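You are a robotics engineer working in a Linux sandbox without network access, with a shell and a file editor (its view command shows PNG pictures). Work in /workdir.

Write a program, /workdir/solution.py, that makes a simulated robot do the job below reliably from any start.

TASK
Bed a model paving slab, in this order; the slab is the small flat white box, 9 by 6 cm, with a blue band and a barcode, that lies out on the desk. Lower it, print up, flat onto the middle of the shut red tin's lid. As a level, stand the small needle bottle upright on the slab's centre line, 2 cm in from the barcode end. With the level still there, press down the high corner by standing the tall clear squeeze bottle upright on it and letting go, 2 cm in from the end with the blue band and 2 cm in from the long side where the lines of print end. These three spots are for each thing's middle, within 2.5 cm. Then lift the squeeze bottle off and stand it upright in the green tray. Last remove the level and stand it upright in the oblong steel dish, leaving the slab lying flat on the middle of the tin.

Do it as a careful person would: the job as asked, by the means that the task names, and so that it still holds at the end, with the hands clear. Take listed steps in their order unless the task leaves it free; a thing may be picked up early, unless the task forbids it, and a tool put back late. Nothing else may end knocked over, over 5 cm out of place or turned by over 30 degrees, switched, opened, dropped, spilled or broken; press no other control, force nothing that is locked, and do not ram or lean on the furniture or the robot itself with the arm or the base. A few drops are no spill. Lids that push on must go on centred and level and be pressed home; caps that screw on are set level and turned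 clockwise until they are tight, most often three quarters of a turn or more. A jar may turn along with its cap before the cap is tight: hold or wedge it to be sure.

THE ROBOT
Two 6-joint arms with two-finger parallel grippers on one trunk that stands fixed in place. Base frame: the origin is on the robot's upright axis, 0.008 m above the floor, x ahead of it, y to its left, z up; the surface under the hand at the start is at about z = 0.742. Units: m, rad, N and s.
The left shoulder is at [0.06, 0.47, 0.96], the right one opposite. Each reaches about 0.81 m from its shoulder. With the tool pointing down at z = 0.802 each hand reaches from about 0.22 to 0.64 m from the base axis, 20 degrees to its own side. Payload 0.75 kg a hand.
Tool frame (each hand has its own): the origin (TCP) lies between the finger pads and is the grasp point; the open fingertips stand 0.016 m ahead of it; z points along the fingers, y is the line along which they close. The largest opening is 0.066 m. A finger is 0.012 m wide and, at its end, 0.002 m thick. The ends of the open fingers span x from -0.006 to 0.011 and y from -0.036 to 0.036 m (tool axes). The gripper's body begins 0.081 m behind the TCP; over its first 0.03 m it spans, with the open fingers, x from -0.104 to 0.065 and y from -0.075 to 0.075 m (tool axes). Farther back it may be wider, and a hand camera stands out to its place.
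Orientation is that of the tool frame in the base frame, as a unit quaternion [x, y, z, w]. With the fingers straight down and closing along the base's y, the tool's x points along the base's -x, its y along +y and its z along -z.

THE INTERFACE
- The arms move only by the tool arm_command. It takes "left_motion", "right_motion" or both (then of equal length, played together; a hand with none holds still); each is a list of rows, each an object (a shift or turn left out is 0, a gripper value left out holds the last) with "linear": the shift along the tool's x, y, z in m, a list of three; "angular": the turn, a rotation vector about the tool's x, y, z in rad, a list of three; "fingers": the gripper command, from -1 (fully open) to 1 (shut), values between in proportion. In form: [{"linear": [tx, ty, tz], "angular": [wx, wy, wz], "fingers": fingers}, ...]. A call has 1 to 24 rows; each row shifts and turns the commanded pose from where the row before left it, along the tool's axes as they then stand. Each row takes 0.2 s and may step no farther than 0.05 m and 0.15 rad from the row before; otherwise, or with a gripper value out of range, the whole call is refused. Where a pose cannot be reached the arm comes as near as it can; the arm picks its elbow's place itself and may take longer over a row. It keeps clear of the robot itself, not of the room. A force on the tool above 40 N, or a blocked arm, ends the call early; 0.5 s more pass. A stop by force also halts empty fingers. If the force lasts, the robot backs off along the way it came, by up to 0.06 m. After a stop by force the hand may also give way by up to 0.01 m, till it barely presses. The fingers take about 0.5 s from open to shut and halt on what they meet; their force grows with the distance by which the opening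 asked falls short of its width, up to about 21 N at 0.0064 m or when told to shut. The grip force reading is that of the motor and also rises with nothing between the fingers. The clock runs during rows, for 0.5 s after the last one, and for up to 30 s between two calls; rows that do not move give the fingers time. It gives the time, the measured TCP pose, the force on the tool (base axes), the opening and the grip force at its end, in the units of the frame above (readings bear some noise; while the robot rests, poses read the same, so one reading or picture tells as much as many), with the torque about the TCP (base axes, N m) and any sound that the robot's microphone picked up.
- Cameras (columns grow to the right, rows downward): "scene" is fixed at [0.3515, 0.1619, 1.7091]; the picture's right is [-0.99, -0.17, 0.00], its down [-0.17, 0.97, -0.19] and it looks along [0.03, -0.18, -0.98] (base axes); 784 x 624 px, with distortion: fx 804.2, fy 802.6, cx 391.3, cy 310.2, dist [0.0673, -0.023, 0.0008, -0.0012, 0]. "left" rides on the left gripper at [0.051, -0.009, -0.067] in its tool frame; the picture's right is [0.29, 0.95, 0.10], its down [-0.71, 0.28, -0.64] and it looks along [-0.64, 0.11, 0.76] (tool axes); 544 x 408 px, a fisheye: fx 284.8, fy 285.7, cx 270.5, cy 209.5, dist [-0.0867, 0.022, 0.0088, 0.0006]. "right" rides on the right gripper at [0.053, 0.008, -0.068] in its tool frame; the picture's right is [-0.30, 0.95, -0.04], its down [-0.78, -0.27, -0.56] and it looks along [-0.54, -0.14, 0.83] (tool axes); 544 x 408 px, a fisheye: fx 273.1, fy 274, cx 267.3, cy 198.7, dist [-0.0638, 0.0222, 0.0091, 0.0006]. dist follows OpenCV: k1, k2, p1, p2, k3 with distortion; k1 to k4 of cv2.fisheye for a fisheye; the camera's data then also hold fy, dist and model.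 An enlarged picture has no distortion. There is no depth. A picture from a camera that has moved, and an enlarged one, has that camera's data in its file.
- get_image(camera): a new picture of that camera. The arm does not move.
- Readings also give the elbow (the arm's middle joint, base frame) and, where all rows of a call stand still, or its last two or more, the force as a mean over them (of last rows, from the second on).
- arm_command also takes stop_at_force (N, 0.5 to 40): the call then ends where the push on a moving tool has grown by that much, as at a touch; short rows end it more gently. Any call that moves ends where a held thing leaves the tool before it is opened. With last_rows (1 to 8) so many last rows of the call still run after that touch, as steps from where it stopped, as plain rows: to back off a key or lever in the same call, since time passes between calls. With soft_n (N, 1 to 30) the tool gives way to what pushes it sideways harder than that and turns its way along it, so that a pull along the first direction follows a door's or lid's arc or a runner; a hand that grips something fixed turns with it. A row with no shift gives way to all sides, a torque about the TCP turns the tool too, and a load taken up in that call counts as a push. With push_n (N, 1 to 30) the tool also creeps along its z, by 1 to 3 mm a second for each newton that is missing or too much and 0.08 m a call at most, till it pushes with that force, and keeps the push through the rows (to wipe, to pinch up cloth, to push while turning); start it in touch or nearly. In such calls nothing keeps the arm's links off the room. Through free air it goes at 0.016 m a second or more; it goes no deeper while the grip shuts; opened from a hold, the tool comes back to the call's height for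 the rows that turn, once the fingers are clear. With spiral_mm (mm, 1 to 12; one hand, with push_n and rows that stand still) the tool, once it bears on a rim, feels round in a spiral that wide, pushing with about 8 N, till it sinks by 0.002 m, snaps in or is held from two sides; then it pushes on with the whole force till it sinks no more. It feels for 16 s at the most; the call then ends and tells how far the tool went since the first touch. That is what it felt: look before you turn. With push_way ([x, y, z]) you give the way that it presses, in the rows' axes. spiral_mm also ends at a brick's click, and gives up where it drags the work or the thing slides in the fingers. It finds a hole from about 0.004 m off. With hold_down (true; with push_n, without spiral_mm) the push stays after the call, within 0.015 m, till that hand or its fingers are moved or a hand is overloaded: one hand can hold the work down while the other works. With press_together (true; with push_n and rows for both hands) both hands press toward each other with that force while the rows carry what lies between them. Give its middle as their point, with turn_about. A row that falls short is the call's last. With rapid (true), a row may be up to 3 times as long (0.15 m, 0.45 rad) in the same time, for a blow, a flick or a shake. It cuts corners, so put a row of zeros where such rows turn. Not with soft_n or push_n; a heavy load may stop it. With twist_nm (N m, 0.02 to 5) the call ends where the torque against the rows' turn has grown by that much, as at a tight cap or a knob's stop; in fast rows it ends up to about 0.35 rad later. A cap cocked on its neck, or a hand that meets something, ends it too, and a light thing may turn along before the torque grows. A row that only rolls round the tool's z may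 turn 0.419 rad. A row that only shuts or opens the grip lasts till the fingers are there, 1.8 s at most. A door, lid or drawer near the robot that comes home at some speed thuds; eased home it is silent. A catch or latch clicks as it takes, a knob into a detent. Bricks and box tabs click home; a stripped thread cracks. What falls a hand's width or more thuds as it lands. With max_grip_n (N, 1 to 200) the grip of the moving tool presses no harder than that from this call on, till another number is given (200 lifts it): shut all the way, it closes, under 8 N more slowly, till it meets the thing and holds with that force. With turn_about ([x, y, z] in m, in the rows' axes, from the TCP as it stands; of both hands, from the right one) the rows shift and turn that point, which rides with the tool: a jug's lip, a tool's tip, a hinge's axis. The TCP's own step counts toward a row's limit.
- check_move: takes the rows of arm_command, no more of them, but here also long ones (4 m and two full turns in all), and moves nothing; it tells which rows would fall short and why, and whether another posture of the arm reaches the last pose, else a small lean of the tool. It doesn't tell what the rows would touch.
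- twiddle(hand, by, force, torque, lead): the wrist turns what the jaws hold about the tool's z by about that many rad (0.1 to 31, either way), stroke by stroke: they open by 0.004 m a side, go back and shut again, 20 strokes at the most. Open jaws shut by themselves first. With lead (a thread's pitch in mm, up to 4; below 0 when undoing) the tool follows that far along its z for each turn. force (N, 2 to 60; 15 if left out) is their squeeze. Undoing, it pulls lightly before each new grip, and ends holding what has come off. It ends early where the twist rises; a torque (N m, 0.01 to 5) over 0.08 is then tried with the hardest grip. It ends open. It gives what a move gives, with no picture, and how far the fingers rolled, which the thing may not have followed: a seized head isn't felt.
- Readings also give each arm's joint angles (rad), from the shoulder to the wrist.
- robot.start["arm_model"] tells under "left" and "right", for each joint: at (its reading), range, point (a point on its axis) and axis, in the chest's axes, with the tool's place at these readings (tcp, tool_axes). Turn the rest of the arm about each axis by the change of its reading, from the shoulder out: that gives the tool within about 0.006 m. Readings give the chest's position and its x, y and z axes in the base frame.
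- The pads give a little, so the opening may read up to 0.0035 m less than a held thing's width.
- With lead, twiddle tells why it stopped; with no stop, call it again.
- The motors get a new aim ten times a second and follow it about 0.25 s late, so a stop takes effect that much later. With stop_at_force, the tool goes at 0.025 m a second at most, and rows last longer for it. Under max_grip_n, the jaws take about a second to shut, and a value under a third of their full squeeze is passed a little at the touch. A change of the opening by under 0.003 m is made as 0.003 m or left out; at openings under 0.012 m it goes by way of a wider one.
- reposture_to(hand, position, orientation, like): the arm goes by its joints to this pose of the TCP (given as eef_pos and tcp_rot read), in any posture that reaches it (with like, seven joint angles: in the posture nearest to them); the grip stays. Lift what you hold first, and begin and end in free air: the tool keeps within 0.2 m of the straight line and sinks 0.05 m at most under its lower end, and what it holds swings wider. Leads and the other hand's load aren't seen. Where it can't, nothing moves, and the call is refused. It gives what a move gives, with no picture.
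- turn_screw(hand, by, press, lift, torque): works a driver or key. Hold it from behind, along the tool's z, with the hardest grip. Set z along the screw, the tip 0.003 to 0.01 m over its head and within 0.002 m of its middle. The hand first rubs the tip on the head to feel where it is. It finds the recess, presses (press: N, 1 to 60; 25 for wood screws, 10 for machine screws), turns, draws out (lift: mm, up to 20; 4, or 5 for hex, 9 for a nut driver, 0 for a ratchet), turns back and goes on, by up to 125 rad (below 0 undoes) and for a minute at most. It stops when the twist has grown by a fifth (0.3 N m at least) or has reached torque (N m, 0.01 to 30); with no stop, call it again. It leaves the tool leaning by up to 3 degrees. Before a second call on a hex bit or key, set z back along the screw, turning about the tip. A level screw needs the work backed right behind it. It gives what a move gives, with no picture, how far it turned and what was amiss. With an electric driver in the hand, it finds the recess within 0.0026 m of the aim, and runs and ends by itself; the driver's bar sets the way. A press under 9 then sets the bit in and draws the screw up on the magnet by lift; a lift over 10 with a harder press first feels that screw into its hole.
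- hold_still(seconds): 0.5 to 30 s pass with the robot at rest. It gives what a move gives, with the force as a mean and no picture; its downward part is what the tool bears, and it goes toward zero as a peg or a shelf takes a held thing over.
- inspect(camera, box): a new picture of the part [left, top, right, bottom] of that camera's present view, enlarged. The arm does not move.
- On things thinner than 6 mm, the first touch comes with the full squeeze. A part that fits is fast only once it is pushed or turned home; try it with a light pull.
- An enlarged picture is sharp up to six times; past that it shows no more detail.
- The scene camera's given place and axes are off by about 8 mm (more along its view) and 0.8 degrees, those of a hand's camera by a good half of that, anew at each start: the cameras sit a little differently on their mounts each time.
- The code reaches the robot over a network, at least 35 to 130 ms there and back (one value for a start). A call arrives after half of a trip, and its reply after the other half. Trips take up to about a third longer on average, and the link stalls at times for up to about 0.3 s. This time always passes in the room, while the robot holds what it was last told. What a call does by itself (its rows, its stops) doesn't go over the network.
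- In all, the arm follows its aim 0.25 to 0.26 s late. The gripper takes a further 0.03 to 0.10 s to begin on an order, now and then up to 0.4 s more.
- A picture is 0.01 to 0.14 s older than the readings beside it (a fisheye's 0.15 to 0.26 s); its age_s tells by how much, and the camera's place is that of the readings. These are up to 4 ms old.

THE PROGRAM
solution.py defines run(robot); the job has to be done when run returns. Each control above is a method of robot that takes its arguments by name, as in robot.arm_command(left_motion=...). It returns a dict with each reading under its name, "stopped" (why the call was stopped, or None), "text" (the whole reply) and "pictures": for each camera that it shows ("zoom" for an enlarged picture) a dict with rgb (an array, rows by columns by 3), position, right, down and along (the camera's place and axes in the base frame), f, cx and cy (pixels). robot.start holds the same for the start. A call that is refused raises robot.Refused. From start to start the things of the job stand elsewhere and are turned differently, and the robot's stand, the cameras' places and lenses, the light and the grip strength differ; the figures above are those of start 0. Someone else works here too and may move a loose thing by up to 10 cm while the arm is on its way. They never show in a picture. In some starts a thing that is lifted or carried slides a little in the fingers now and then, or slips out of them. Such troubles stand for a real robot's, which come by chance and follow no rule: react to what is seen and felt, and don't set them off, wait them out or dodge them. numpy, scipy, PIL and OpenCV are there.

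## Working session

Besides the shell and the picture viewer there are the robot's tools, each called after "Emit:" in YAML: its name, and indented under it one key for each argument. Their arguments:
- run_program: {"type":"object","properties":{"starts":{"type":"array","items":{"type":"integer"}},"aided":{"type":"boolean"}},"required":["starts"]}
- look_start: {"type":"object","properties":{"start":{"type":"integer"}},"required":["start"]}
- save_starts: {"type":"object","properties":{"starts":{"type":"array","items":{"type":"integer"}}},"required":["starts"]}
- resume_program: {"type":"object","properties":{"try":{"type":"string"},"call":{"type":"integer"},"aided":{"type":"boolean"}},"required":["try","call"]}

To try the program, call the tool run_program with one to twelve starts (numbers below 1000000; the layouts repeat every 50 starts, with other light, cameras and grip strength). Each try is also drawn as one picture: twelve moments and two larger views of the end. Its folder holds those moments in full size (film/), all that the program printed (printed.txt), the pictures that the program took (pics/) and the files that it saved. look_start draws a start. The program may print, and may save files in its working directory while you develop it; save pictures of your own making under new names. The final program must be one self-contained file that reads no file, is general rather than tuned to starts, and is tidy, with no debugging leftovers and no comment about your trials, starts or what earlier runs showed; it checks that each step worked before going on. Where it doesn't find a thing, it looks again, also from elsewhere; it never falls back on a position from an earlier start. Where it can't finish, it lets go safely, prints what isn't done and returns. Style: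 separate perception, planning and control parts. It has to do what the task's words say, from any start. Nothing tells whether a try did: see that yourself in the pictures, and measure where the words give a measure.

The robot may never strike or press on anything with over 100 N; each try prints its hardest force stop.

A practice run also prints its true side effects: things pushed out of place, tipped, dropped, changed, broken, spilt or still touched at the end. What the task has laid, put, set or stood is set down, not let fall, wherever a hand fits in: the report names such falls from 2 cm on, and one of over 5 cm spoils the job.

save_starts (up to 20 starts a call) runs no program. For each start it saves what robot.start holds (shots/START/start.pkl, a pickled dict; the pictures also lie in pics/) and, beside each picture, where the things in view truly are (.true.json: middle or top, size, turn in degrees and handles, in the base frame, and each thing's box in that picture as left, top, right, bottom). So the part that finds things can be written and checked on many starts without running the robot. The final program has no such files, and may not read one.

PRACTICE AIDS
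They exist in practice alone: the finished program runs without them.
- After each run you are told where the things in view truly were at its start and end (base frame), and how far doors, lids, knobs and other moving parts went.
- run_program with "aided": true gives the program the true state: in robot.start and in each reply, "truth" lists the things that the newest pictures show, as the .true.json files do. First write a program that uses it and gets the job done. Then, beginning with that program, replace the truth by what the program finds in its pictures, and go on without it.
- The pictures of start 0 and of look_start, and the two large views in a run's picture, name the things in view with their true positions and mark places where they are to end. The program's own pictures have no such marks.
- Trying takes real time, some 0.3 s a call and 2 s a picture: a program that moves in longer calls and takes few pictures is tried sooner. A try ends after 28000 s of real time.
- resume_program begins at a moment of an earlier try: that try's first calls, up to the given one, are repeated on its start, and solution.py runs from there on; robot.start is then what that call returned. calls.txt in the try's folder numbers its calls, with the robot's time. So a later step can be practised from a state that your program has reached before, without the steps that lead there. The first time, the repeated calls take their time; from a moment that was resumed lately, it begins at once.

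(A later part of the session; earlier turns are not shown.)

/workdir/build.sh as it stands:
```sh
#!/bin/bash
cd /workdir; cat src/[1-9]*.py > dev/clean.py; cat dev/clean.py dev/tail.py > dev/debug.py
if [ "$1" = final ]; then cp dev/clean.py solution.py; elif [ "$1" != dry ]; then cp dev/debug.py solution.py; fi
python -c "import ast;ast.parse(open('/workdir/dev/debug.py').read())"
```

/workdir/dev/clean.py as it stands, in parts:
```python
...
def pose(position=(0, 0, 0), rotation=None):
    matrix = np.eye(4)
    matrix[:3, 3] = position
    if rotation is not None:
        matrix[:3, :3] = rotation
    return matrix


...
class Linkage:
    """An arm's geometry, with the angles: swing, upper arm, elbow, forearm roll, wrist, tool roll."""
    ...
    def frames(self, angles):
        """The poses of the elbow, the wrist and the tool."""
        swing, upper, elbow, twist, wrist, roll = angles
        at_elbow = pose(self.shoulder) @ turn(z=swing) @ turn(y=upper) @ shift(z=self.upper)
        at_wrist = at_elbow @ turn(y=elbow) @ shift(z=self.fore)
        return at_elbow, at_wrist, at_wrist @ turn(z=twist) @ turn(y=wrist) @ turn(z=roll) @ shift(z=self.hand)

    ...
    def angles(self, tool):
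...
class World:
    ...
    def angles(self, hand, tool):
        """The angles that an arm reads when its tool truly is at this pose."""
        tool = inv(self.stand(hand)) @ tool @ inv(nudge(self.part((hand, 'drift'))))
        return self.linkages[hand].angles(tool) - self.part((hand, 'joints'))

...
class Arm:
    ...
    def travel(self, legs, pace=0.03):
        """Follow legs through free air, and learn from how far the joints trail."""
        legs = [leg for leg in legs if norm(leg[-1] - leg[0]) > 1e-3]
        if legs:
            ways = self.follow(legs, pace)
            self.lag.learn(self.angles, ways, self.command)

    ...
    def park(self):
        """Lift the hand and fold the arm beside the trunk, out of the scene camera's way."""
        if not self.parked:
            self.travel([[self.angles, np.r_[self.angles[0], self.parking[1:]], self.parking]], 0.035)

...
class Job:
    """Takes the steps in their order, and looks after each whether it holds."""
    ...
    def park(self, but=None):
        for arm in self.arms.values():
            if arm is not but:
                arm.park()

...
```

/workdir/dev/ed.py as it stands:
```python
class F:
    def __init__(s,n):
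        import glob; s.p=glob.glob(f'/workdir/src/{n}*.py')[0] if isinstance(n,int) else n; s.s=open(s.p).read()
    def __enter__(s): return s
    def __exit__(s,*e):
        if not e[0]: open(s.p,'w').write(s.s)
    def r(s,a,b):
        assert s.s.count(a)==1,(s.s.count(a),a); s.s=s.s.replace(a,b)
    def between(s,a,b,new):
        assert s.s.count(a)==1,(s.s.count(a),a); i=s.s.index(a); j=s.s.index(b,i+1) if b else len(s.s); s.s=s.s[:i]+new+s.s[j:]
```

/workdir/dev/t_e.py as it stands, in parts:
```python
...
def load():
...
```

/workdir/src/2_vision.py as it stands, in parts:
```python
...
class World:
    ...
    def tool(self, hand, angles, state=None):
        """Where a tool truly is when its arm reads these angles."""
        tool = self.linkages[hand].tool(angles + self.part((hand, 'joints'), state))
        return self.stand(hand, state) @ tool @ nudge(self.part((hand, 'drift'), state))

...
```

```bash
cd /workdir && cat src/4_plan.py
```

```text
# =============================================================================
# Planning
# =============================================================================

Plan = namedtuple('Plan', 'cost hand opening grip place')  # grip: the tool's pose in the frame of the thing
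NO_PLAN = Plan(np.inf, None, None, None, None)
Gaps = namedtuple('Gaps', 'bottles boxes blocks clutter plate')

HOVER = 0.11  # how far back along its fingers a hand starts and ends its way to a thing
OPENINGS = {SLAB: FULL_OPENING, PRESS: FULL_OPENING, LEVEL: 0.046}
DRAG_OPENING = 0.024


def pointing_down(yaw, lean):
    """The tool's orientation with its camera looking toward yaw and its fingers tipped that way by lean."""
    return turn(z=yaw) @ turn(y=np.pi - lean)


def shortfall(value, wanted, scale):
    """A cost that grows as a value falls below the wanted one."""
    return (max(0.0, wanted - value) / scale) ** 2


class Planner:
    """Chooses arms, grips, places and routes among the things as they stand now."""
    BLOCK_HEIGHT, CLUTTER_HEIGHT = 0.125, 0.07
    PLATE_CORNER = np.array([0.12, 0.125, -0.127])  # from the left shoulder

    def __init__(self, world, arms, shunned):
        self.world, self.arms, self.places = world, arms, world.places()
        self.shunned = shunned  # the hands and poses with which something has gone wrong
        self.stances = {}

    def gaps(self, points, moving=None):
        """How near points come to the bottles, the flat things, dark blocks, other clutter and the robot."""
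        gaps = {Bottle: 1.0, Box: 1.0}
        for shape, place in self.places.items():
            if shape is not moving:
                gaps[type(shape)] = min(gaps[type(shape)], shape.distance(carry(inv(place), points)).min())
        blocks, clutter = (joined(self.world.desk.gap(kind, points) - 0.004, points[:, 2] - height).min()
                           for kind, height in (('block', self.BLOCK_HEIGHT), ('clutter', self.CLUTTER_HEIGHT)))
        return Gaps(gaps[Bottle], gaps[Box], blocks, clutter, self.plate_gap(points))

    def plate_gap(self, points):
        """How near points come to the plate on which the arms stand."""
        corner = carry(self.world.stand('left'), self.arms['left'].linkage.shoulder + self.PLATE_CORNER)
        x, y, z = (np.c_[points[:, 0], np.abs(points[:, 1]), points[:, 2]] - corner).T
        return joined(joined(x, y), z).min()

    def stance_cost(self, hand, opening, shape, tool):
        """What it costs to bring an open hand along its fingers to a pose; infinite if it can't be done."""
        key = hand, opening, shape, np.int32(np.round(tool * 2000)).tobytes()
        if key not in self.stances:
            self.stances[key] = self.posture_cost(hand, tool)
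            if np.isfinite(self.stances[key]):
                self.stances[key] += self.crowding_cost(hand, opening, shape, tool) + 3 * sum(
                    other == hand and not differ(failed, tool) for other, failed in self.shunned)
        return self.stances[key]

    def posture_cost(self, hand, tool):
        postures = [self.world.angles(hand, each) for each in (tool, tool @ shift(z=-0.05), shift(z=0.035) @ tool)]
        if not all(map(self.arms[hand].linkage.allows, postures)):
            return np.inf
        _, _, elbow, twist, wrist, roll = np.transpose(postures)
        return (shortfall(elbow.min(), 0.9, 0.25) + shortfall(wrist.min(), 0.6, 0.25) + abs(twist[0])
                + 0.15 * roll[0] ** 2 + shortfall(-abs(roll[0]), -2.4, 0.25))

    def crowding_cost(self, hand, opening, shape, tool):
        points = hand_points(self.arms[hand].lens, opening)
        body = carry(tool, points[points[:, 2] < -0.05])[:, 2].min()
        swept = np.concatenate([carry(tool @ shift(z=-back), points) for back in (0.004, 0.02, 0.045, 0.075)])
        gaps = self.gaps(swept, shape)
        if body < 0.006 or gaps.bottles < 0.003 or gaps.boxes < -0.006 or gaps.plate < 0.006:
            return np.inf
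        sight_line = np.linspace(tool, tool @ shift(z=-HOVER) @ self.arms[hand].lens, 12)[:, :3, 3]
        return (shortfall(gaps.bottles, 0.025, 0.007) + shortfall(gaps.boxes, 0.006, 0.002)
                + shortfall(gaps.blocks, 0.025, 0.008) + shortfall(gaps.clutter, 0.015, 0.012)
                + shortfall(gaps.plate, 0.035, 0.007) + shortfall(self.plate_gap(sight_line), 0.03, 0.012)
                + shortfall(body, 0.03, 0.012))

    def grips(self, shape, place):
        """The ways to hold a thing, with what speaks against each."""
        leans, offsets = np.radians(np.arange(-30, 41, 10)), [0]
        if shape is SLAB:
            yaws, offsets = [-np.pi / 2, np.pi / 2], [0, -0.01, 0.01, -0.02, 0.02]
        elif stands(place):
            yaws = np.radians(np.arange(0, 360, 15))
        else:  # a lying bottle is taken aslant, so that the hand can stand it up
            yaws, leans = [np.arctan2(-place[2, 1], -place[2, 0])], np.radians([-45, -40, 50, 55, 60, 90])
        for yaw, lean, offset in grid(yaws, leans, offsets):
            grip = shift(0, offset, shape.grip_height) @ pointing_down(yaw, lean)
            tilt = np.arccos(np.clip(-(place @ grip)[2, 2], -1, 1))
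            room = (shape.grip_height if stands(place) else shape.width / 2) - 0.003 - 0.005 * np.sin(tilt)
            depth = min(0.012, room / np.cos(tilt))
            yield (tilt / 0.4) ** 2 + (offset / 0.012) ** 2, grip @ pose(depth * UP - FINGERTIPS)

    def takes(self, shape, place):
        """The plans that pick a thing up at a place."""
        plans, opening = [], OPENINGS[shape]
        for cost, grip in self.grips(shape, place):
            for hand, arm in self.arms.items():
                total = cost + self.stance_cost(hand, opening, shape, place @ grip)
                if isinstance(shape, Bottle) and np.isfinite(total):
                    total += shortfall(shape.distance(carry(grip, hand_points(arm.lens, opening))).min(), 0.013, 0.004)
                plans.append(Plan(total, hand, opening, grip, place))
        return [plan for plan in plans if np.isfinite(plan.cost)]

    def goals(self, shape, places, start):
        """Each of the places in all useful turns, with what speaks against each."""
        goals = []
        for cost, place in places:
            for angle in np.radians(np.arange(-15, 16, 7.5) if shape is SLAB else np.arange(0, 360, 15)):
                goal = pose(place[:3, 3]) @ turn(z=heading(start) + angle)
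                gaps = self.gaps(carry(goal, shape.hull), shape)
                total = cost + shortfall(gaps.bottles, 0.015, 0.004) + shortfall(gaps.blocks, 0.015, 0.008)
                if shape is SLAB:
                    total += (angle / 0.2) ** 2
                if shape is LEVEL:
                    total += self.tether_cost(goal)
                goals.append((total, goal))
        return sorted(goals, key=lambda goal: goal[0])

    def tether_cost(self, place):
        """The needle bottle's stiff tether has to clear the flat things and leave the slab's blue end free."""
        knots = carry(place, LEVEL.tether)
        cost = shortfall(self.gaps(knots, LEVEL).boxes, 0.012, 0.008)
        if SLAB in self.places:
            spot = carry(self.places[SLAB], [*PRESS_SPOT, SLAB.height])
            cost += shortfall(norm(knots[-1] - spot), 0.11, 0.025)
        return cost

    def best(self, shape, takes, goals):
        """The cheapest plan that brings a thing, taken in one of these ways, to one of the goals."""
        best = NO_PLAN
        for take in sorted(takes, key=lambda plan: plan.cost):
            for cost, goal in goals:
                if take.cost + cost >= best.cost:
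                    break
                total = take.cost + cost + self.stance_cost(take.hand, take.opening, shape, goal @ take.grip)
                if total < best.cost:
                    best = take._replace(cost=total, place=goal)
        return best

    def free_places(self, shape, hands, count=5):
        """Roomy places on the bare desk within easy reach of these hands."""
        desk = self.world.desk
        spots = desk.spots[::5, ::5].reshape(-1, 2)
        spots = on_desk(spots[desk.gap('room', spots) > 0.03])
        room = np.min([desk.gap('room', spots)] + [other.beside(carry(inv(place), spots))
                                                   for other, place in self.places.items() if other is not shape], 0)
        reach = np.max([np.abs(self.arms[hand].linkage.reach(spots) - 0.42) for hand in hands], axis=0)
        chosen = []
        for index in np.argsort(np.maximum(reach, 0.1) - 2 * np.minimum(room, 0.08)):
            if room[index] > shape.width / 2 + 0.025 and all(norm(spots[index] - spot) > 0.05 for spot in chosen):
                chosen.append(spots[index])
            if len(chosen) == count:
                break
        return [pose(spot) for spot in chosen]

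    def nearest_hand(self, spot):
        return min(self.arms, key=lambda hand: self.arms[hand].linkage.reach(spot))

    def lookout(self, hand, spot, side=0.0):
        """The pose from which a hand looks down at a spot, or toward it, turned aside by an angle."""
        linkage = self.arms[hand].linkage
        x, y = spot[:2] - linkage.shoulder[:2]
        return (shift(*linkage.shoulder[:2], 0.22) @ turn(z=np.arctan2(y, x))
                @ shift(np.clip(linkage.reach(spot) - 0.04, 0.3, 0.5)) @ pointing_down(side, 0))

    def tour(self, start):
        """Spots all over the desk, from a starting spot outward."""
        desk = self.world.desk
        spots = desk.spots[::40, ::40][desk.top[::40, ::40] > 0]
        spots = [spot for spot in spots if self.arms[self.nearest_hand(spot)].linkage.reach(spot) < 0.65]
        return sorted([start, *spots], key=lambda spot: norm(spot - start))

    def transfer(self, shape, places):
        """The plan that brings a thing to one of the places, or else to a stop on the way there."""
        start = self.places[shape]
        takes, goals = self.takes(shape, start), self.goals(shape, places, start)
        best = self.best(shape, takes, goals)
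        if takes and goals and best.cost > min(plan.cost for plan in takes) + 8:
            for stop in self.free_places(shape, [self.nearest_hand(end[:3, 3]) for end in (start, places[0][1])]):
                first = self.best(shape, takes, self.goals(shape, [(4, stop)], start))
                if first.cost < best.cost:
                    total = first.cost + self.best(shape, self.takes(shape, first.place), goals).cost
                    best = first._replace(cost=total) if total < best.cost else best
        return best

    def take_cost(self, shape, place):
        return min((plan.cost for plan in self.takes(shape, place)), default=np.inf)

    def drag(self):
        """The plan that drags the slab, under the fingertips, out of a spot that is too tight to grip it in."""
        start = self.places[SLAB]
        tight = self.take_cost(SLAB, start) - 6
        if tight < 0:
            return NO_PLAN
        least, goals = np.minimum(self.gaps(carry(start, SLAB.hull), SLAB), 0.008) - 0.002, []
        for offset in on_desk(disc(0.076, 0.015)):
            way = carry(start, SLAB.hull) + np.linspace(0, offset, 5)[:, None]
            if self.world.desk.gap('room', way[-1]).min() > 0 and all(self.gaps(np.concatenate(way), SLAB) > least):
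                lack = np.maximum(np.subtract(Gaps(0.05, 0.025, 0.06, 0.03, 0.09), self.gaps(way[-1], SLAB)), 0)
                goals.append((norm(lack) + 0.1 * norm(offset), pose(offset) @ start))
        goals = [(self.take_cost(SLAB, goal), goal) for _, goal in sorted(goals, key=lambda goal: goal[0])[:6]]
        holds = []
        for yaw, lean, offset in grid(np.radians(np.arange(0, 360, 30)), [-0.35, 0, 0.35], [-0.02, 0, 0.02]):
            grip = shift(0, offset, SLAB.height) @ pointing_down(yaw, lean) @ pose(-FINGERTIPS)
            holds += [Plan(abs(lean) + 20 * abs(offset) + self.stance_cost(hand, DRAG_OPENING, SLAB, start @ grip),
                           hand, DRAG_OPENING, grip, start) for hand in self.arms]
        plan = self.best(SLAB, holds, sorted(goals, key=lambda goal: goal[0]))
        return plan if plan.cost < tight else NO_PLAN

    def delivery(self, arm, places):
        """The plan that brings what an arm holds to one of the places."""
        goals = self.goals(arm.load, places, arm.tool @ arm.held)
        return self.best(arm.load, [Plan(0, arm.hand, OPENINGS[arm.load], inv(arm.held), None)], goals)

    def route(self, arm, goal):
        """Legs of joint angles that lead up, across over everything in the way, and down to a pose."""
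        start, points, margin = arm.tool, hand_points(arm.lens, arm.opening), 0.05
        if arm.load:
            points, margin = np.r_[points, carry(arm.held, arm.load.hull)], 0.022

        def rise(end, height):
            lifts = np.linspace(0, max(0.0, height - end[2, 3]), 6)
            return np.array([arm.angles_for(shift(z=lift) @ end) for lift in lifts])

        lowest = min(max(start[2, 3], goal[2, 3]), 0.3)
        for height in np.arange(lowest, 0.31, 0.01):
            up, down = rise(start, height), rise(goal, height)[::-1]
            across = np.linspace(up[-1], down[0], 25)
            swept = np.concatenate([carry(self.world.tool(arm.hand, angles), points) for angles in across])
            if min(swept[:, 2].min(), *self.gaps(swept)) > margin:
                break
        return [up, across, down]
```

```bash
cd /workdir && cat > dev/t_fric.py <<'E'
import pickle,sys,glob,numpy as np
sys.path.insert(0,'dev')
np.set_printoptions(precision=2,suppress=True,linewidth=170)
from clean import *
for d in sorted(sum([glob.glob(f'runs/{int(a):03d}_*') for a in sys.argv[1:]],[])):
    try: L=pickle.load(open(d+'/log.pkl','rb'))
    except Exception: continue
    out=[]
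    for h in ('left','right'):
        rows=[(r[h+'_joint angles'][3], norm(r[h+'_ft_force'])) for n,k,r in L if h+'_motion' in k]
        if not rows: continue
        rows=np.array(rows); k=rows[:,1]*np.sin(np.minimum(rows[:,0],1.57))
        sel=rows[:,0]<1.3
        out.append('%s n%3d minelb %.2f maxF %4.1f  F*sin p90 %s'%(h[0],len(rows),rows[:,0].min(),rows[:,1].max(), '%4.1f'%np.percentile(k[sel],90) if sel.any() else '  - '))
    print(d[5:].ljust(12),' | '.join(out))
    del L
E
OMP_NUM_THREADS=1 python dev/t_fric.py 12 13 16 17
```

```text
012_start10  l n 64 minelb 0.83 maxF 29.8  F*sin p90 21.4 | r n 44 minelb 0.96 maxF 29.9  F*sin p90 23.8
012_start13  l n107 minelb 0.70 maxF 33.8  F*sin p90 20.2 | r n  1 minelb 2.25 maxF  6.4  F*sin p90   - 
012_start2   l n127 minelb 0.68 maxF 34.3  F*sin p90 23.5 | r n 22 minelb 0.97 maxF 20.2  F*sin p90  8.5
012_start37  l n 41 minelb 0.92 maxF 28.7  F*sin p90 18.5 | r n 90 minelb 0.68 maxF 33.8  F*sin p90 21.2
012_start4   l n 41 minelb 0.87 maxF 29.4  F*sin p90 22.6 | r n 60 minelb 0.69 maxF 27.5  F*sin p90 18.9
012_start7   l n 41 minelb 0.76 maxF 28.5  F*sin p90 18.9 | r n 65 minelb 0.71 maxF 33.5  F*sin p90 21.7
012_start8   l n 41 minelb 0.71 maxF 32.2  F*sin p90 24.1 | r n 61 minelb 0.69 maxF 39.9  F*sin p90 23.9
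012_start9   l n 42 minelb 0.68 maxF 31.9  F*sin p90 18.2 | r n 64 minelb 0.71 maxF 35.5  F*sin p90 22.0
013_start11  l n 39 minelb 1.02 maxF 22.1  F*sin p90 18.8 | r n 63 minelb 0.68 maxF 33.1  F*sin p90 20.7
013_start12  l n 97 minelb 0.75 maxF 25.1  F*sin p90 19.4 | r n 22 minelb 0.72 maxF 30.0  F*sin p90 18.2
013_start14  l n103 minelb 0.69 maxF 28.0  F*sin p90 19.3 | r n 40 minelb 0.73 maxF 34.3  F*sin p90 22.0
013_start15  l n 97 minelb 0.76 maxF 34.6  F*sin p90 24.0 | r n  1 minelb 2.24 maxF 10.3  F*sin p90   - 
013_start16  l n 16 minelb 0.68 maxF 34.7  F*sin p90 20.4 | r n 50 minelb 1.45 maxF 16.4  F*sin p90   - 
013_start17  l n 59 minelb 0.84 maxF 30.3  F*sin p90 22.9 | r n 42 minelb 0.81 maxF 30.8  F*sin p90 20.1
013_start18  l n 38 minelb 0.87 maxF 28.8  F*sin p90 18.7 | r n 63 minelb 0.67 maxF 25.4  F*sin p90 19.7
013_start19  l n 57 minelb 0.73 maxF 33.0  F*sin p90 21.4 | r n 43 minelb 0.71 maxF 32.4  F*sin p90 20.2
013_start20  l n 40 minelb 0.92 maxF 30.8  F*sin p90 22.7 | r n 70 minelb 0.69 maxF 31.2  F*sin p90 22.8
013_start21  l n 79 minelb 0.81 maxF 29.8  F*sin p90 19.2 | r n 23 minelb 0.92 maxF 23.7  F*sin p90 18.2
016_start16  l n 62 minelb 0.74 maxF 28.6  F*sin p90 19.0 | r n 47 minelb 0.70 maxF 29.6  F*sin p90 19.2
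016_start22  l n108 minelb 0.70 maxF 37.1  F*sin p90 24.1 | r n  1 minelb 2.25 maxF  1.9  F*sin p90   - 
016_start23  l n101 minelb 0.72 maxF 31.9  F*sin p90 21.0 | r n 44 minelb 0.70 maxF 29.4  F*sin p90 18.5
016_start24  l n111 minelb 0.71 maxF 37.4  F*sin p90 22.1 | r n 23 minelb 0.79 maxF 30.0  F*sin p90 19.6
016_start25  l n 59 minelb 0.84 maxF 27.5  F*sin p90 20.5 | r n 44 minelb 0.78 maxF 32.0  F*sin p90 21.9
016_start26  l n 63 minelb 0.92 maxF 26.5  F*sin p90 21.3 | r n 47 minelb 0.72 maxF 30.9  F*sin p90 22.8
016_start27  l n104 minelb 0.68 maxF 26.7  F*sin p90 16.0 | r n 63 minelb 0.69 maxF 30.3  F*sin p90 18.7
016_start28  l n100 minelb 0.67 maxF 29.1  F*sin p90 19.8 | r n 44 minelb 0.97 maxF 28.0  F*sin p90 19.7
016_start29  l n 82 minelb 0.73 maxF 24.7  F*sin p90 18.6 | r n 25 minelb 0.90 maxF 28.3  F*sin p90 23.4
016_start30  l n 89 minelb 1.04 maxF 26.9  F*sin p90 17.9 | r n131 minelb 0.74 maxF 34.1  F*sin p90 18.0
017_start30  l n 51 minelb 0.68 maxF 37.8  F*sin p90 22.5 | r n 70 minelb 0.80 maxF 36.2  F*sin p90 24.0
017_start31  l n  1 minelb 2.25 maxF  4.7  F*sin p90   -  | r n  6 minelb 0.53 maxF 36.0  F*sin p90 19.8
017_start32  l n 83 minelb 0.95 maxF 27.5  F*sin p90 22.0 | r n 66 minelb 0.69 maxF 34.2  F*sin p90 22.4
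017_start34  l n 24 minelb 0.88 maxF 29.0  F*sin p90 22.1 | r n 52 minelb 0.68 maxF 36.0  F*sin p90 22.5
```

```bash
cd /workdir && grep -c STOPPED runs/01[0-7]_*/trace.txt | grep -v ':0'; grep -h STOPPED runs/01[0-6]_*/trace.txt | cut -c1-140 | head -20; OMP_NUM_THREADS=1 python - <<'E'
import pickle,sys,numpy as np
sys.path.insert(0,'dev')
np.set_printoptions(precision=2,suppress=True,linewidth=170)
from clean import *
for d in ('012_start8','017_start30'):
    L=pickle.load(open(f'runs/{d}/log.pkl','rb'))
    st=L[0][2]
    for h in ('left','right'):
        lk=Linkage(st['arm_model'][h],np.array(st['chest position']))
        T=[]
        for i,(n,k,r) in enumerate(L):
            if h+'_motion' in k:
                q=lk.angles(pose(r[h+'_eef_pos'],Rotation.from_quat(r[h+'_tcp_rot']).as_matrix()))
                e,w,t=lk.frames(q); F=np.array(r[h+'_ft_force']); M=np.array(r[h+'_wrist_torque'])
                ax=e[:3,1]
                tau=[ax@(np.cross(t[:3,3]-p,F)+M) for p in (lk.shoulder,e[:3,3],w[:3,3])]
                T.append(tau)
                if norm(F)>29: print(d,h,i,'elb %.2f F %.1f'%(q[2],norm(F)),np.array(tau),'z %.3f'%(t[2,3]-0.742))
        print(h,np.percentile(T,[2,10,90,98],axis=0).T.tolist().__repr__()[:0], np.percentile(T,[2,10,90,98],axis=0).T.ravel(), lk.upper, lk.fore)
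E
```

```text
runs/016_start29/trace.txt:1
runs/017_start31/trace.txt:4
 35   72.1 STOPPED stopped in row 8 (left hand): the held thing left the tool; the commanded pose is now the measured one
012_start8 left 120 elb 0.70 F 32.2 [4.58 8.64 6.04] z 0.217
012_start8 left 128 elb 0.89 F 29.1 [-1.03 -7.05 -5.83] z 0.180
012_start8 left 131 elb 0.69 F 30.9 [4.31 8.2  5.81] z 0.246
left  [-3.93 -3.28  4.31  5.24 -6.04 -3.36  6.86  8.29 -4.16 -2.31  4.29  5.86] 0.30584914582192313 0.3000246323220812
012_start8 right 30 elb 0.70 F 31.3 [3.86 8.03 5.73] z 0.107
012_start8 right 57 elb 0.60 F 30.9 [3.44 7.41 5.89] z 0.133
012_start8 right 59 elb 0.58 F 33.2 [4.03 8.05 6.35] z 0.111
012_start8 right 66 elb 0.50 F 39.5 [-2.98 -8.2  -7.58] z 0.249
012_start8 right 67 elb 0.51 F 39.9 [-3.03 -8.28 -7.55] z 0.249
right  [-7.54 -3.08  4.03  4.99 -8.19 -4.59  6.31  7.91 -6.78 -2.41  4.09  5.86] 0.3058066873042511 0.3001057313681297
017_start30 left 141 elb 0.52 F 37.8 [-2.32 -7.45 -6.82] z 0.254
017_start30 left 142 elb 0.52 F 32.0 [-1.59 -6.26 -6.09] z 0.254
017_start30 left 189 elb 0.62 F 30.8 [0.53 4.46 2.74] z 0.137
017_start30 left 192 elb 0.49 F 36.2 [ 1.24 -3.68 -3.31] z 0.268
left  [-3.3  -3.03  2.07  4.48 -6.26 -4.63  4.63  5.8  -6.09 -4.82  2.74  3.77] 0.3058367701895899 0.299997083319155
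017_start30 right 46 elb 0.76 F 29.6 [2.73 7.03 4.67] z 0.111
017_start30 right 100 elb 0.61 F 32.7 [3.73 7.51 5.4 ] z 0.109
017_start30 right 101 elb 0.61 F 36.2 [-1.78 -6.97 -5.61] z 0.105
017_start30 right 108 elb 0.64 F 32.2 [3.04 7.32 5.53] z 0.253
017_start30 right 109 elb 0.63 F 32.3 [3.91 7.79 5.65] z 0.253
right  [-3.68 -2.89  4.44  5.26 -6.06 -4.43  5.97  7.44 -5.01 -2.47  3.8   5.48] 0.3058779168230358 0.30003223160187303
```

```bash
cd /workdir && ./build.sh dry && cp dev/clean.py solution.py && cat >> solution.py <<'E'

def run(robot):
    job = Job(robot); arm = job.arms['right']
    send = robot.arm_command
    class R:
        Refused = robot.Refused
        def arm_command(s, **k):
            r = send(**k); print(len(k['right_motion']), np.round(r['right_joint angles'], 2)[[1,3,5]], round(norm(r['right_ft_force'])), (r['stopped'] or '')[:20]); return r
    arm.robot = R()
    for _ in range(12):
        if arm.angles[2] > 0.6: break
        for change in ([0, -0.15, -0.002, 0, 0, 0], [0, 0.002, 0.25, 0, 0, 0]):
            try: arm.travel([[arm.angles, arm.angles + change]])
            except Trouble as t: print(str(t)[:50])
    arm.park()
E
```

```text
(no output)
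```

Emit:
run_program:
  starts: [33,31]
  aided: true

```text
start 33: the program ran to its end; ended at 21 s after 7 calls; force stops 0; side effects: none; picture: runs/018_start33/film.png
truly, at the start (base frame, m): boxed charge port middle [0.45, 0.642, 0.766], turned 152.0 degrees; red battery tin middle [0.386, 0.776, 0.776], turned -49.0 degrees; needle bottle middle [0.624, 0.53, 0.782], turned 149.0 degrees; squeeze bottle middle [0.199, 0.802, 0.801], turned 90.0 degrees; green ready tray top [0.38, 0.995, 0.76], turned 136.0 degrees; steel parts dish top [0.527, 0.566, 0.76], turned 146.0 degrees; steel parts dish middle [0.527, 0.566, 0.764], turned 146.0 degrees; needle cap middle [0.606, 0.548, 0.817], turned 149.0 degrees; battery tin lid middle [0.384, 0.774, 0.795], turned to -0.0 degrees (shut 0.0, open 100.0); nozzle cap middle [0.199, 0.802, 0.854], turned 90.0 degrees
truly, at the end (base frame, m): boxed charge port middle [0.45, 0.642, 0.766], turned 152.0 degrees; red battery tin middle [0.386, 0.776, 0.776], turned -49.0 degrees; needle bottle middle [0.624, 0.53, 0.782], turned 149.0 degrees; squeeze bottle middle [0.199, 0.802, 0.801], turned 90.0 degrees; green ready tray top [0.38, 0.995, 0.76], turned 136.0 degrees; steel parts dish top [0.527, 0.566, 0.76], turned 146.0 degrees; steel parts dish middle [0.527, 0.566, 0.764], turned 146.0 degrees; needle cap middle [0.606, 0.548, 0.817], turned 149.0 degrees; battery tin lid middle [0.384, 0.774, 0.795], turned to -0.0 degrees (shut 0.0, open 100.0); nozzle cap middle [0.199, 0.802, 0.854], turned 90.0 degrees
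truly, parts that move: battery tin lid turns from 0 (shut) to 100 (open) degrees: -0 at the start, -0 to -0 on the way, -0 at the end
9 [0.84 0.28 1.86] 17 
14 [0.83 0.53 1.87] 1 
9 [0.69 0.51 1.87] 8 
11 [0.68 0.76 1.87] 16 
9 [0.52 0.76 1.87] 14 
10 [0.51 1.03 1.86] 11 
21 [-0.46  2.26  1.33] 8

start 31: the program ran to its end; ended at 16 s after 5 calls; force stops 0; side effects: none; picture: runs/018_start31/film.png
truly, at the start (base frame, m): boxed charge port middle [0.546, 0.697, 0.767], turned 131.0 degrees; red battery tin middle [0.439, 0.766, 0.777], turned -61.0 degrees; needle bottle middle [0.65, 0.558, 0.783], turned 139.0 degrees; squeeze bottle middle [0.293, 0.918, 0.802], turned -67.0 degrees; green ready tray top [0.442, 1.038, 0.761], turned 134.0 degrees; steel parts dish top [0.498, 0.593, 0.76], turned 140.0 degrees; steel parts dish middle [0.498, 0.593, 0.765], turned 140.0 degrees; needle cap middle [0.635, 0.579, 0.818], turned 139.0 degrees
truly, at the end (base frame, m): boxed charge port middle [0.546, 0.697, 0.767], turned 131.0 degrees; red battery tin middle [0.439, 0.766, 0.777], turned -61.0 degrees; needle bottle middle [0.65, 0.558, 0.783], turned 139.0 degrees; squeeze bottle middle [0.293, 0.918, 0.802], turned -67.0 degrees; green ready tray top [0.442, 1.038, 0.761], turned 134.0 degrees; steel parts dish top [0.498, 0.593, 0.76], turned 140.0 degrees; steel parts dish middle [0.498, 0.593, 0.765], turned 140.0 degrees; needle cap middle [0.635, 0.579, 0.818], turned 139.0 degrees
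9 [0.71 0.48 1.82] 11 
12 [0.7  0.73 1.82] 20 
9 [0.55 0.73 1.81] 10 
10 [0.55 0.98 1.81] 13 
23 [-0.46  2.25  1.33] 6
```

```bash
cd /workdir && PYTHONPATH=dev python - <<'E'
from ed import F
with F(5) as f:
    f.r('''        if not self.parked:
            self.travel([[self.angles, np.r_''','''        self.unstretch()
        if not self.parked:
            self.travel([[self.angles, np.r_''')
    f.r('''    def park(self):''','''    def unstretch(self):
        """Bend a nearly straight arm, shoulder and elbow by turns: together, their friction reads as a hard push."""
        for _ in range(4):
            if self.angles[2] < Linkage.LOW[2]:
                for change in ([0, -0.15, -0.002, 0, 0, 0], [0, 0.002, 0.25, 0, 0, 0]):
                    self.travel([[self.angles, self.angles + change]])

    def park(self):''')
    f.r('''            if angles[2] > Linkage.LOW[2] - 0.05:
                break''','''            if angles[2] > np.interp(tool[2, 3], [0.14, 0.24], [0.5, 0.62]):
                break''')
E
grep -n -E "TROUBLE|TRUE|ADOPT|PLAN|PICK|PUT|SOUND" runs/017_start30/trace.txt | cut -c1-170 | head -70
```

```text
4:  4    9.2   ADOPT red tin [414.5, 50.7, 0.0] yaw 129
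6:  5    9.2   ADOPT green tray [631.2, 211.7, 0.0] yaw 81
8:  6    9.2   ADOPT slab [447.1, -81.6, 0.0] yaw 98
10:  7    9.2   ADOPT steel dish [378.6, -176.4, 0.0] yaw 75
12:  8    9.2   ADOPT squeeze bottle [495.6, 164.7, 0.0] yaw 0
14:  9    9.2   ADOPT needle bottle [483.6, -141.9, 0.0] yaw 92
17:  9    9.2 PLAN slab right cost 3.9 ('lean 20', [-0.0, 11.0, 20.9], 'from', [449.4, -86.0, 0.0], 'to', [418.0, 49.1, 38.0])
33: 18   32.3 PLAN slab right cost 3.6 ('lean 20', [-0.0, 11.0, 20.9], 'from', [447.2, -89.8, 0.0], 'to', [415.7, 45.2, 38.0])
34: 18   32.3 PICK red[-2, 0] gre[0, -1] sla[-3, -1] ste[-4, 0] squ[-1, 1] nee[-4, -1]
41: 25   47.6       TRUE boxed charge port [0.505, -0.037, 0.761] yaw 99.0 tilt 0
45: 26   47.6 TROUBLE the hand's camera doesn't show the slab
54: 33   61.1   ADOPT slab [500.0, -37.1, 0.0] yaw 98
57: 33   61.1 PLAN slab right cost 3.5 ('lean 30', [-0.0, 3.5, 21.1], 'from', [500.0, -37.1, 0.0], 'to', [412.8, 45.1, 38.0])
58: 33   61.1 PICK red[-5, 0] gre[-2, 0] ste[-7, 0] squ[-4, 1] nee[-6, 0] sla[-5, 0]
69: 44   85.0       TRUE boxed charge port [0.505, -0.035, 0.761] yaw 99.0 tilt 0
71: 45   87.5       TRUE boxed charge port [0.504, -0.035, 0.783] yaw 99.0 tilt 0
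73: 45   87.5 PUT red[-4, 1] gre[-2, -1] ste[-6, 0] squ[-3, 1] nee[-6, -1]
74: 46   91.5       TRUE boxed charge port [0.417, 0.047, 0.836] yaw 99.0 tilt 1
78: 48   95.1       TRUE boxed charge port [0.417, 0.046, 0.81] yaw 98.0 tilt 1
81: 49   97.7       TRUE boxed charge port [0.416, 0.047, 0.799] yaw 98.0 tilt 0
83: 50   99.9       TRUE boxed charge port [0.418, 0.048, 0.799] yaw 98.0 tilt 0
88: 53  103.2       TRUE boxed charge port [0.418, 0.05, 0.799] yaw 99.0 tilt 0
100: 61  116.5 PLAN needle bottle right cost 4.7 ('lean 30', [0.3, -1.0, 30.2], 'from', [480.3, -148.4, 0.0], 'to', [440.4, 51.3, 54.0])
101: 61  116.5 PICK red[-3, -3] gre[-1, -3] ste[-5, -3] squ[-2, -2] nee[-5, -3] sla[-2, -2]
113: 73  143.6       TRUE needle cap [0.484, -0.143, 0.839] yaw 91.0 tilt 0
115: 73  143.6 PUT red[-4, -3] gre[-1, -3] ste[-5, -3] squ[-2, -2] sla[-2, -2]
116: 74  147.4       TRUE needle cap [0.48, -0.051, 0.902] yaw 110.0 tilt 2
118: 75  148.6       TRUE needle cap [0.479, -0.07, 0.812] yaw 104.0 tilt 0
119: 75  148.6 SOUND heard: thud
122: 76  150.8 TROUBLE test drop needle bottle
133: 85  166.5   ADOPT needle bottle [474.9, -73.2, 0.0] yaw 105
136: 85  166.5 PLAN needle bottle right cost 4.7 ('lean 30', [0.5, -0.9, 30.2], 'from', [474.9, -73.2, 0.0], 'to', [440.3, 51.3, 54.0])
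137: 85  166.5 PICK red[-4, -3] gre[-1, -3] ste[-5, -3] squ[-2, -2] sla[-2, -2] nee[-4, -3]
148: 96  191.4       TRUE needle cap [0.478, -0.069, 0.813] yaw 103.0 tilt 0
150: 97  194.0       TRUE needle cap [0.478, -0.069, 0.837] yaw 103.0 tilt 0
152: 97  194.0 PUT red[-3, -3] gre[-1, -3] ste[-5, -3] squ[-2, -2] sla[-3, -2]
153: 98  199.0       TRUE needle cap [0.444, 0.055, 0.903] yaw 148.0 tilt 1
157:100  203.3       TRUE needle cap [0.445, 0.057, 0.877] yaw 149.0 tilt 1
159:101  205.3       TRUE needle cap [0.444, 0.055, 0.873] yaw 149.0 tilt 2
162:102  207.9       TRUE needle cap [0.444, 0.056, 0.866] yaw 149.0 tilt 1
178:114  226.6 PLAN squeeze bottle left cost 0.1 ('lean 0', [3.0, -1.8, 48.0], 'from', [493.0, 156.9, 0.0], 'to', [389.4, 54.3, 54.0])
195:123  246.0 PLAN squeeze bottle left cost 0.2 ('lean 0', [2.5, -2.5, 48.0], 'from', [493.0, 157.4, 0.0], 'to', [389.6, 54.7, 54.0])
196:123  246.0 PICK red[-3, -2] gre[-1, -3] ste[-4, -3] squ[-2, -2] sla[-2, -2] nee[-3, -2]
208:135  273.1       TRUE nozzle cap [0.495, 0.16, 0.871] yaw 18.0 tilt 0
210:135  273.1 PUT red[-1, -3] gre[0, -4] ste[-4, -3] sla[-1, -2] nee[-1, -3]
211:136  277.6       TRUE nozzle cap [0.451, 0.108, 0.995] yaw 25.0 tilt 0
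213:137  279.0       TRUE nozzle cap [0.504, 0.211, 0.772] yaw -42.0 tilt 90
214:137  279.0       TRUE green ready tray [0.641, 0.211, 0.763] yaw 82.0 tilt 0
215:137  279.0 SOUND heard: thud
218:138  282.3 TROUBLE test drop squeeze bottle
228:156  295.8   ADOPT squeeze bottle [440.8, 137.8, 19.0] yaw 48
231:156  295.8 PLAN squeeze bottle left cost 4.3 ('lean 60', [-1.7, 0.0, 49.0], 'from', [440.8, 137.8, 19.0], 'to', [391.1, 54.2, 54.0])
232:156  295.8 PICK red[-1, -3] gre[2, -4] ste[-4, -3] sla[-1, -2] nee[-1, -3] squ[-63, -73]
245:169  353.2       TRUE nozzle cap [0.505, 0.211, 0.796] yaw -41.0 tilt 90
247:169  353.2 PUT red[-1, -3] gre[2, -5] ste[-4, -3] sla[0, -2] nee[-1, -3]
248:170  357.6       TRUE nozzle cap [0.461, 0.172, 0.904] yaw -60.0 tilt 54
249:171  362.0       TRUE nozzle cap [0.393, 0.056, 0.938] yaw -82.0 tilt 1
253:173  368.5       TRUE nozzle cap [0.302, 0.055, 0.962] yaw -82.0 tilt 2
257:175  374.3       TRUE nozzle cap [0.454, 0.122, 0.961] yaw -82.0 tilt 2
261:177  380.3       TRUE nozzle cap [0.389, 0.145, 0.962] yaw -82.0 tilt 2
265:178  380.3 TROUBLE the hand's camera doesn't show the slab
268:179  384.0 PUT red[-1, -3] gre[1, -5] ste[-4, -3] sla[0, -2] nee[-1, -3]
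269:180  389.0       TRUE nozzle cap [0.388, 0.191, 0.851] yaw -129.0 tilt 86
270:181  393.6       TRUE nozzle cap [0.356, 0.159, 0.903] yaw 118.0 tilt 49
271:182  398.2       TRUE nozzle cap [0.38, 0.184, 0.882] yaw 97.0 tilt 1
275:184  402.8       TRUE nozzle cap [0.378, 0.181, 0.856] yaw 97.0 tilt 2
278:185  405.1       TRUE nozzle cap [0.383, 0.181, 0.849] yaw 97.0 tilt 0
```

```bash
cd /workdir && grep -n "test drop" runs/017_start34/trace.txt; dev/tr 17 34 60 140 | head -90
```

```text
114: 72  144.9 TROUBLE test drop needle bottle
60 go r err [-0.6,2.3,-0.4] q [2,3,-6,5,1,-6] z 81.8
60 reach miss [2.1,-1.0,-0.8] [2.3,4.5,-7.8] at [440.2,-195.2,81.8]
61 see right ste 1.00/0.34 nee 0.87/1.00 S=4
62 go r err [-2.2,0.5,-1.9] q [3,2,4,2,-1,2] z 47.4
63 go r err [0.8,2.1,1.5] q [3,3,-11,-2,6,-2] z 50.7
63 reach miss [1.2,0.5,-2.4] [-3.9,-0.2,-2.1] at [438.7,-214.0,50.7]
64 see right nee 0.84/1.00 S=4
65 go r err [-0.6,1.4,0.0] q [2,-2,2,3,-5,0] z 30.2
67 TRUE needle cap [0.437,-0.225,0.813] yaw 81.0 tilt 0
67 fingers (0,) 0.0186 [436.1,-222.8,31.7]
68 TRUE needle cap [0.439,-0.223,0.836] yaw 81.0 tilt 1
68 go r err [1.5,2.2,1.8] q [1,4,-16,2,9,-6] z 58.5
68 PUT red[0,0] gre[1,0] ste[-1,1] squ[0,1] sla[0,0]
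69 TRUE needle cap [0.449,-0.18,0.888] yaw 104.0 tilt 10
70 TRUE needle cap [0.458,-0.092,0.876] yaw 151.0 tilt 18
70 go r err [0.3,2.4,1.4] q [2,3,-11,1,4,4] z 99.7
71 TRUE needle cap [0.394,-0.047,0.763] yaw -102.0 tilt 90
71 fingers (0.0226,) 0.0226 [449.5,-86.4,100.0]
72 fingers (0,) 0.0 [449.2,-86.0,100.0]
72 TROUBLE test drop needle bottle
72 FREE_HANDS red[0,0] gre[1,0] ste[-1,1] squ[0,1] sla[0,0]
73 fingers (0,) 0.0 [449.2,-86.0,100.0]
74 fingers (0.046,3) 0.046 [449.0,-85.3,99.9]
75 go r err [-0.1,1.6,-1.2] q [2,6,-7,0,1,-5] z 177.1
76 go r err [0.9,1.2,1.4] q [1,12,-26,-2,14,-4] z 241.4
77 fingers (0.066,) 0.066 [436.1,-73.9,244.3]
79 go r err [2.3,0.3,-3.9] q [-5,4,10,-6,-11,1] z 233.5
80 see scene red 1.00/0.95 gre 0.99/1.00 ste 0.99/1.00 sla 1.00/1.00 S=2
81 see scene squ 0.99/1.00 sla 1.00/0.33 S=2
94 survey missing ['needle bottle'] desk 0.7522 red[0,0] gre[1,0] ste[-1,1] squ[0,1] sla[0,0]
95 see scene red 1.00/0.95 gre 0.99/1.00 ste 0.99/1.00 sla 1.00/1.00 S=3
108 survey missing ['needle bottle'] desk 0.7522 red[0,0] gre[1,0] ste[-1,1] squ[0,1] sla[0,0]
110 go r err [-1.4,-0.0,-2.1] q [3,-1,9,-2,-5,2] z 217.9
111 see right tip 1.00/1.00 tip 1.00/1.00 S=15
111 see right red 0.97/0.38 gre 0.89/0.25 ste 1.00/0.64 S=1
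118 see right nee 0.73/1.00 S=-0
118 ADOPT needle bottle [449.9,-58.2,10.1] yaw 168
118 TAKE red[0,0] gre[1,0] ste[-1,1] squ[0,1] sla[0,0] nee[56,-11]
118 PLAN needle bottle right cost 12.0 ('lean 60',[-0.7,7.5,33.4],'from',[449.9,-58.2,10.1],'to',[426.8,72.5,54.0])
118 PICK red[0,0] gre[1,0] ste[-1,1] squ[0,1] sla[0,0] nee[56,-11]
120 go r err [-1.1,-0.5,0.3] q [1,-5,7,2,-4,0] z 113.1
121 see right red 0.95/0.50 gre 1.00/0.24 ste 0.98/0.70 sla 0.90/0.40 nee 0.85/1.00 S=8
122 fingers (0.046,) 0.046 [361.2,-38.9,114.7]
123 go r err [-0.3,-0.7,-1.1] q [-1,-2,6,0,-6,-2] z 68.5
123 reach miss [-0.7,0.8,0.9] [1.7,-2.0,-3.8] at [387.8,-45.8,68.5]
124 see right red 1.00/0.32 ste 0.97/0.41 sla 0.94/0.34 nee 0.77/1.00 S=2
125 go r err [-0.7,-0.0,-0.5] q [2,0,4,-5,-2,7] z 36.1
125 reach miss [-0.9,0.2,0.1] [0.3,3.2,0.3] at [406.1,-49.3,36.1]
126 see right ste 0.95/0.29 sla 1.00/0.24 nee 0.79/1.00 S=-1
127 TRUE needle cap [0.404,-0.041,0.761] yaw -108.0 tilt 98
127 go r err [-0.8,8.2,13.9] q [11,-20,-8,-6,6,7] z 31.5
127 TROUBLE the fingers don't get down beside the needle bottle
127 FREE_HANDS red[0,0] gre[1,0] ste[0,2] squ[0,1] sla[0,0] nee[46,-18]
128 TRUE needle cap [0.412,-0.036,0.759] yaw -114.0 tilt 107
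128 fingers (0.0704,3) 0.0654 [419.5,-45.2,30.0]
129 TRUE needle cap [0.415,-0.035,0.763] yaw -105.0 tilt 90
129 go r err [-1.1,2.3,-1.4] q [2,5,-6,7,-3,-9] z 97.4
130 go r err [-1.4,0.6,-0.9] q [2,-2,5,2,-4,1] z 239.1
132 go r err [1.8,-0.5,-3.1] q [-3,0,11,-4,-9,-1] z 235.5
133 see scene red 1.00/0.95 gre 0.99/1.00 ste 0.99/1.00 sla 1.00/1.00 S=2
134 see scene squ 0.99/1.00 sla 1.00/0.33 S=2
135 see scene sla 1.00/0.34 S=2
```

```bash
cd /workdir && cat dev/show.py; OMP_NUM_THREADS=1 python dev/show.py 17:34:118:LEVEL 17:34:121:LEVEL 17:34:124:LEVEL 17:34:126:LEVEL; dev/tr 17 34 136 220 'go r' | head -50
```

```text
from t_box import *
ims=[];L=[]
for a in sys.argv[1:]:
    run,s,i,n=a.split(':'); sh=eval(n)
    for p in pictures(f'runs/{int(run):03d}_start{s}'):
        if p['i']!=int(i): continue
        v=View(p['P'],p['eye'],None,1.25) if p['zoom'] else mkview(p); pl=p['places'][sh]; v=clear(v,p,sh); cam=p['camera']
        c=scan(v,cam,sh,edge_score,shift(*-pl[:2,3])@pl,pl[:2,3]+disc(.014,.001),(0,),1,.003)
        e=lock_on(v,sh,inv(cam)@(c+[pl])[0]); seen=e.seen if e else inv(cam)@pl
        v.maps['rgb'][v.maps['hidden']>0,2]+=50; v.maps['rgb']=v.maps['rgb'].clip(0,255)
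        px=edge_pixels(v,sh,seen)[1]; lo,hi=px.clip(0,v.size).min(0),px.clip(0,v.size).max(0)
        ims.append(crop(v,(lo+hi)/2,(hi-lo).max()*.6+15,400,[(px,(255,0,255))]+([(e.pixels,(0,255,0))] if e else []))); L.append(a+(' %.2f/%.2f c%d'%(e.support,e.visible,len(c)) if e else ''))
cv2.imwrite('view/a.png',tile(ims,min(4,len(ims)),None,L))
148 survey missing ['needle bottle'] desk 0.7529 red[0,0] gre[1,0] ste[-1,2] squ[0,1] sla[0,0]
149 see scene red 1.00/0.95 gre 0.99/1.00 ste 0.99/1.00 sla 1.00/1.00 S=3
162 survey missing ['needle bottle'] desk 0.7529 red[0,1] gre[1,0] ste[-1,2] squ[0,1] sla[0,0]
165 see right red 1.00/0.36 gre 0.89/0.37 ste 1.00/0.66 S=-0
173 see right nee 0.81/1.00 S=-0
173 ADOPT needle bottle [471.2,-48.5,10.1] yaw 165
173 TAKE red[0,1] gre[1,0] ste[0,2] squ[0,1] sla[0,0] nee[56,-14]
173 PLAN needle bottle right cost 9.6 ('lean 60',[-0.1,7.5,33.4],'from',[471.2,-48.5,10.1],'to',[426.8,72.8,54.0])
173 PICK red[0,1] gre[1,0] ste[0,2] squ[0,1] sla[0,0] nee[56,-14]
176 see right red 0.94/0.71 gre 1.00/0.33 ste 1.00/0.42 sla 1.00/0.34 nee 0.84/1.00 S=3
177 fingers (0.046,) 0.046 [384.5,-24.2,112.3]
178 reach miss [-0.1,-1.1,-0.8] [-1.0,-0.7,1.8] at [409.9,-31.7,70.2]
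179 see right red 1.00/0.47 ste 1.00/0.37 sla 1.00/0.28 nee 0.78/1.00 S=14
180 reach miss [1.3,-1.2,-0.7] [0.3,2.2,4.4] at [429.6,-36.8,37.9]
181 see right red 0.96/0.32 nee 0.84/1.00 S=-1
182 TRUE needle cap [0.425,-0.031,0.76] yaw -113.0 tilt 100
182 TROUBLE the fingers don't get down beside the needle bottle
182 FREE_HANDS red[0,1] gre[1,0] ste[0,2] squ[1,1] sla[1,0] nee[46,-18]
183 TRUE needle cap [0.432,-0.026,0.761] yaw -124.0 tilt 113
183 fingers (0.0706,3) 0.0656 [439.8,-32.7,29.8]
184 TRUE needle cap [0.434,-0.026,0.763] yaw -108.0 tilt 90
187 JOINTS [-5,0,-1,9,0,18] [-32,-3,-2,110,-7,68]
```

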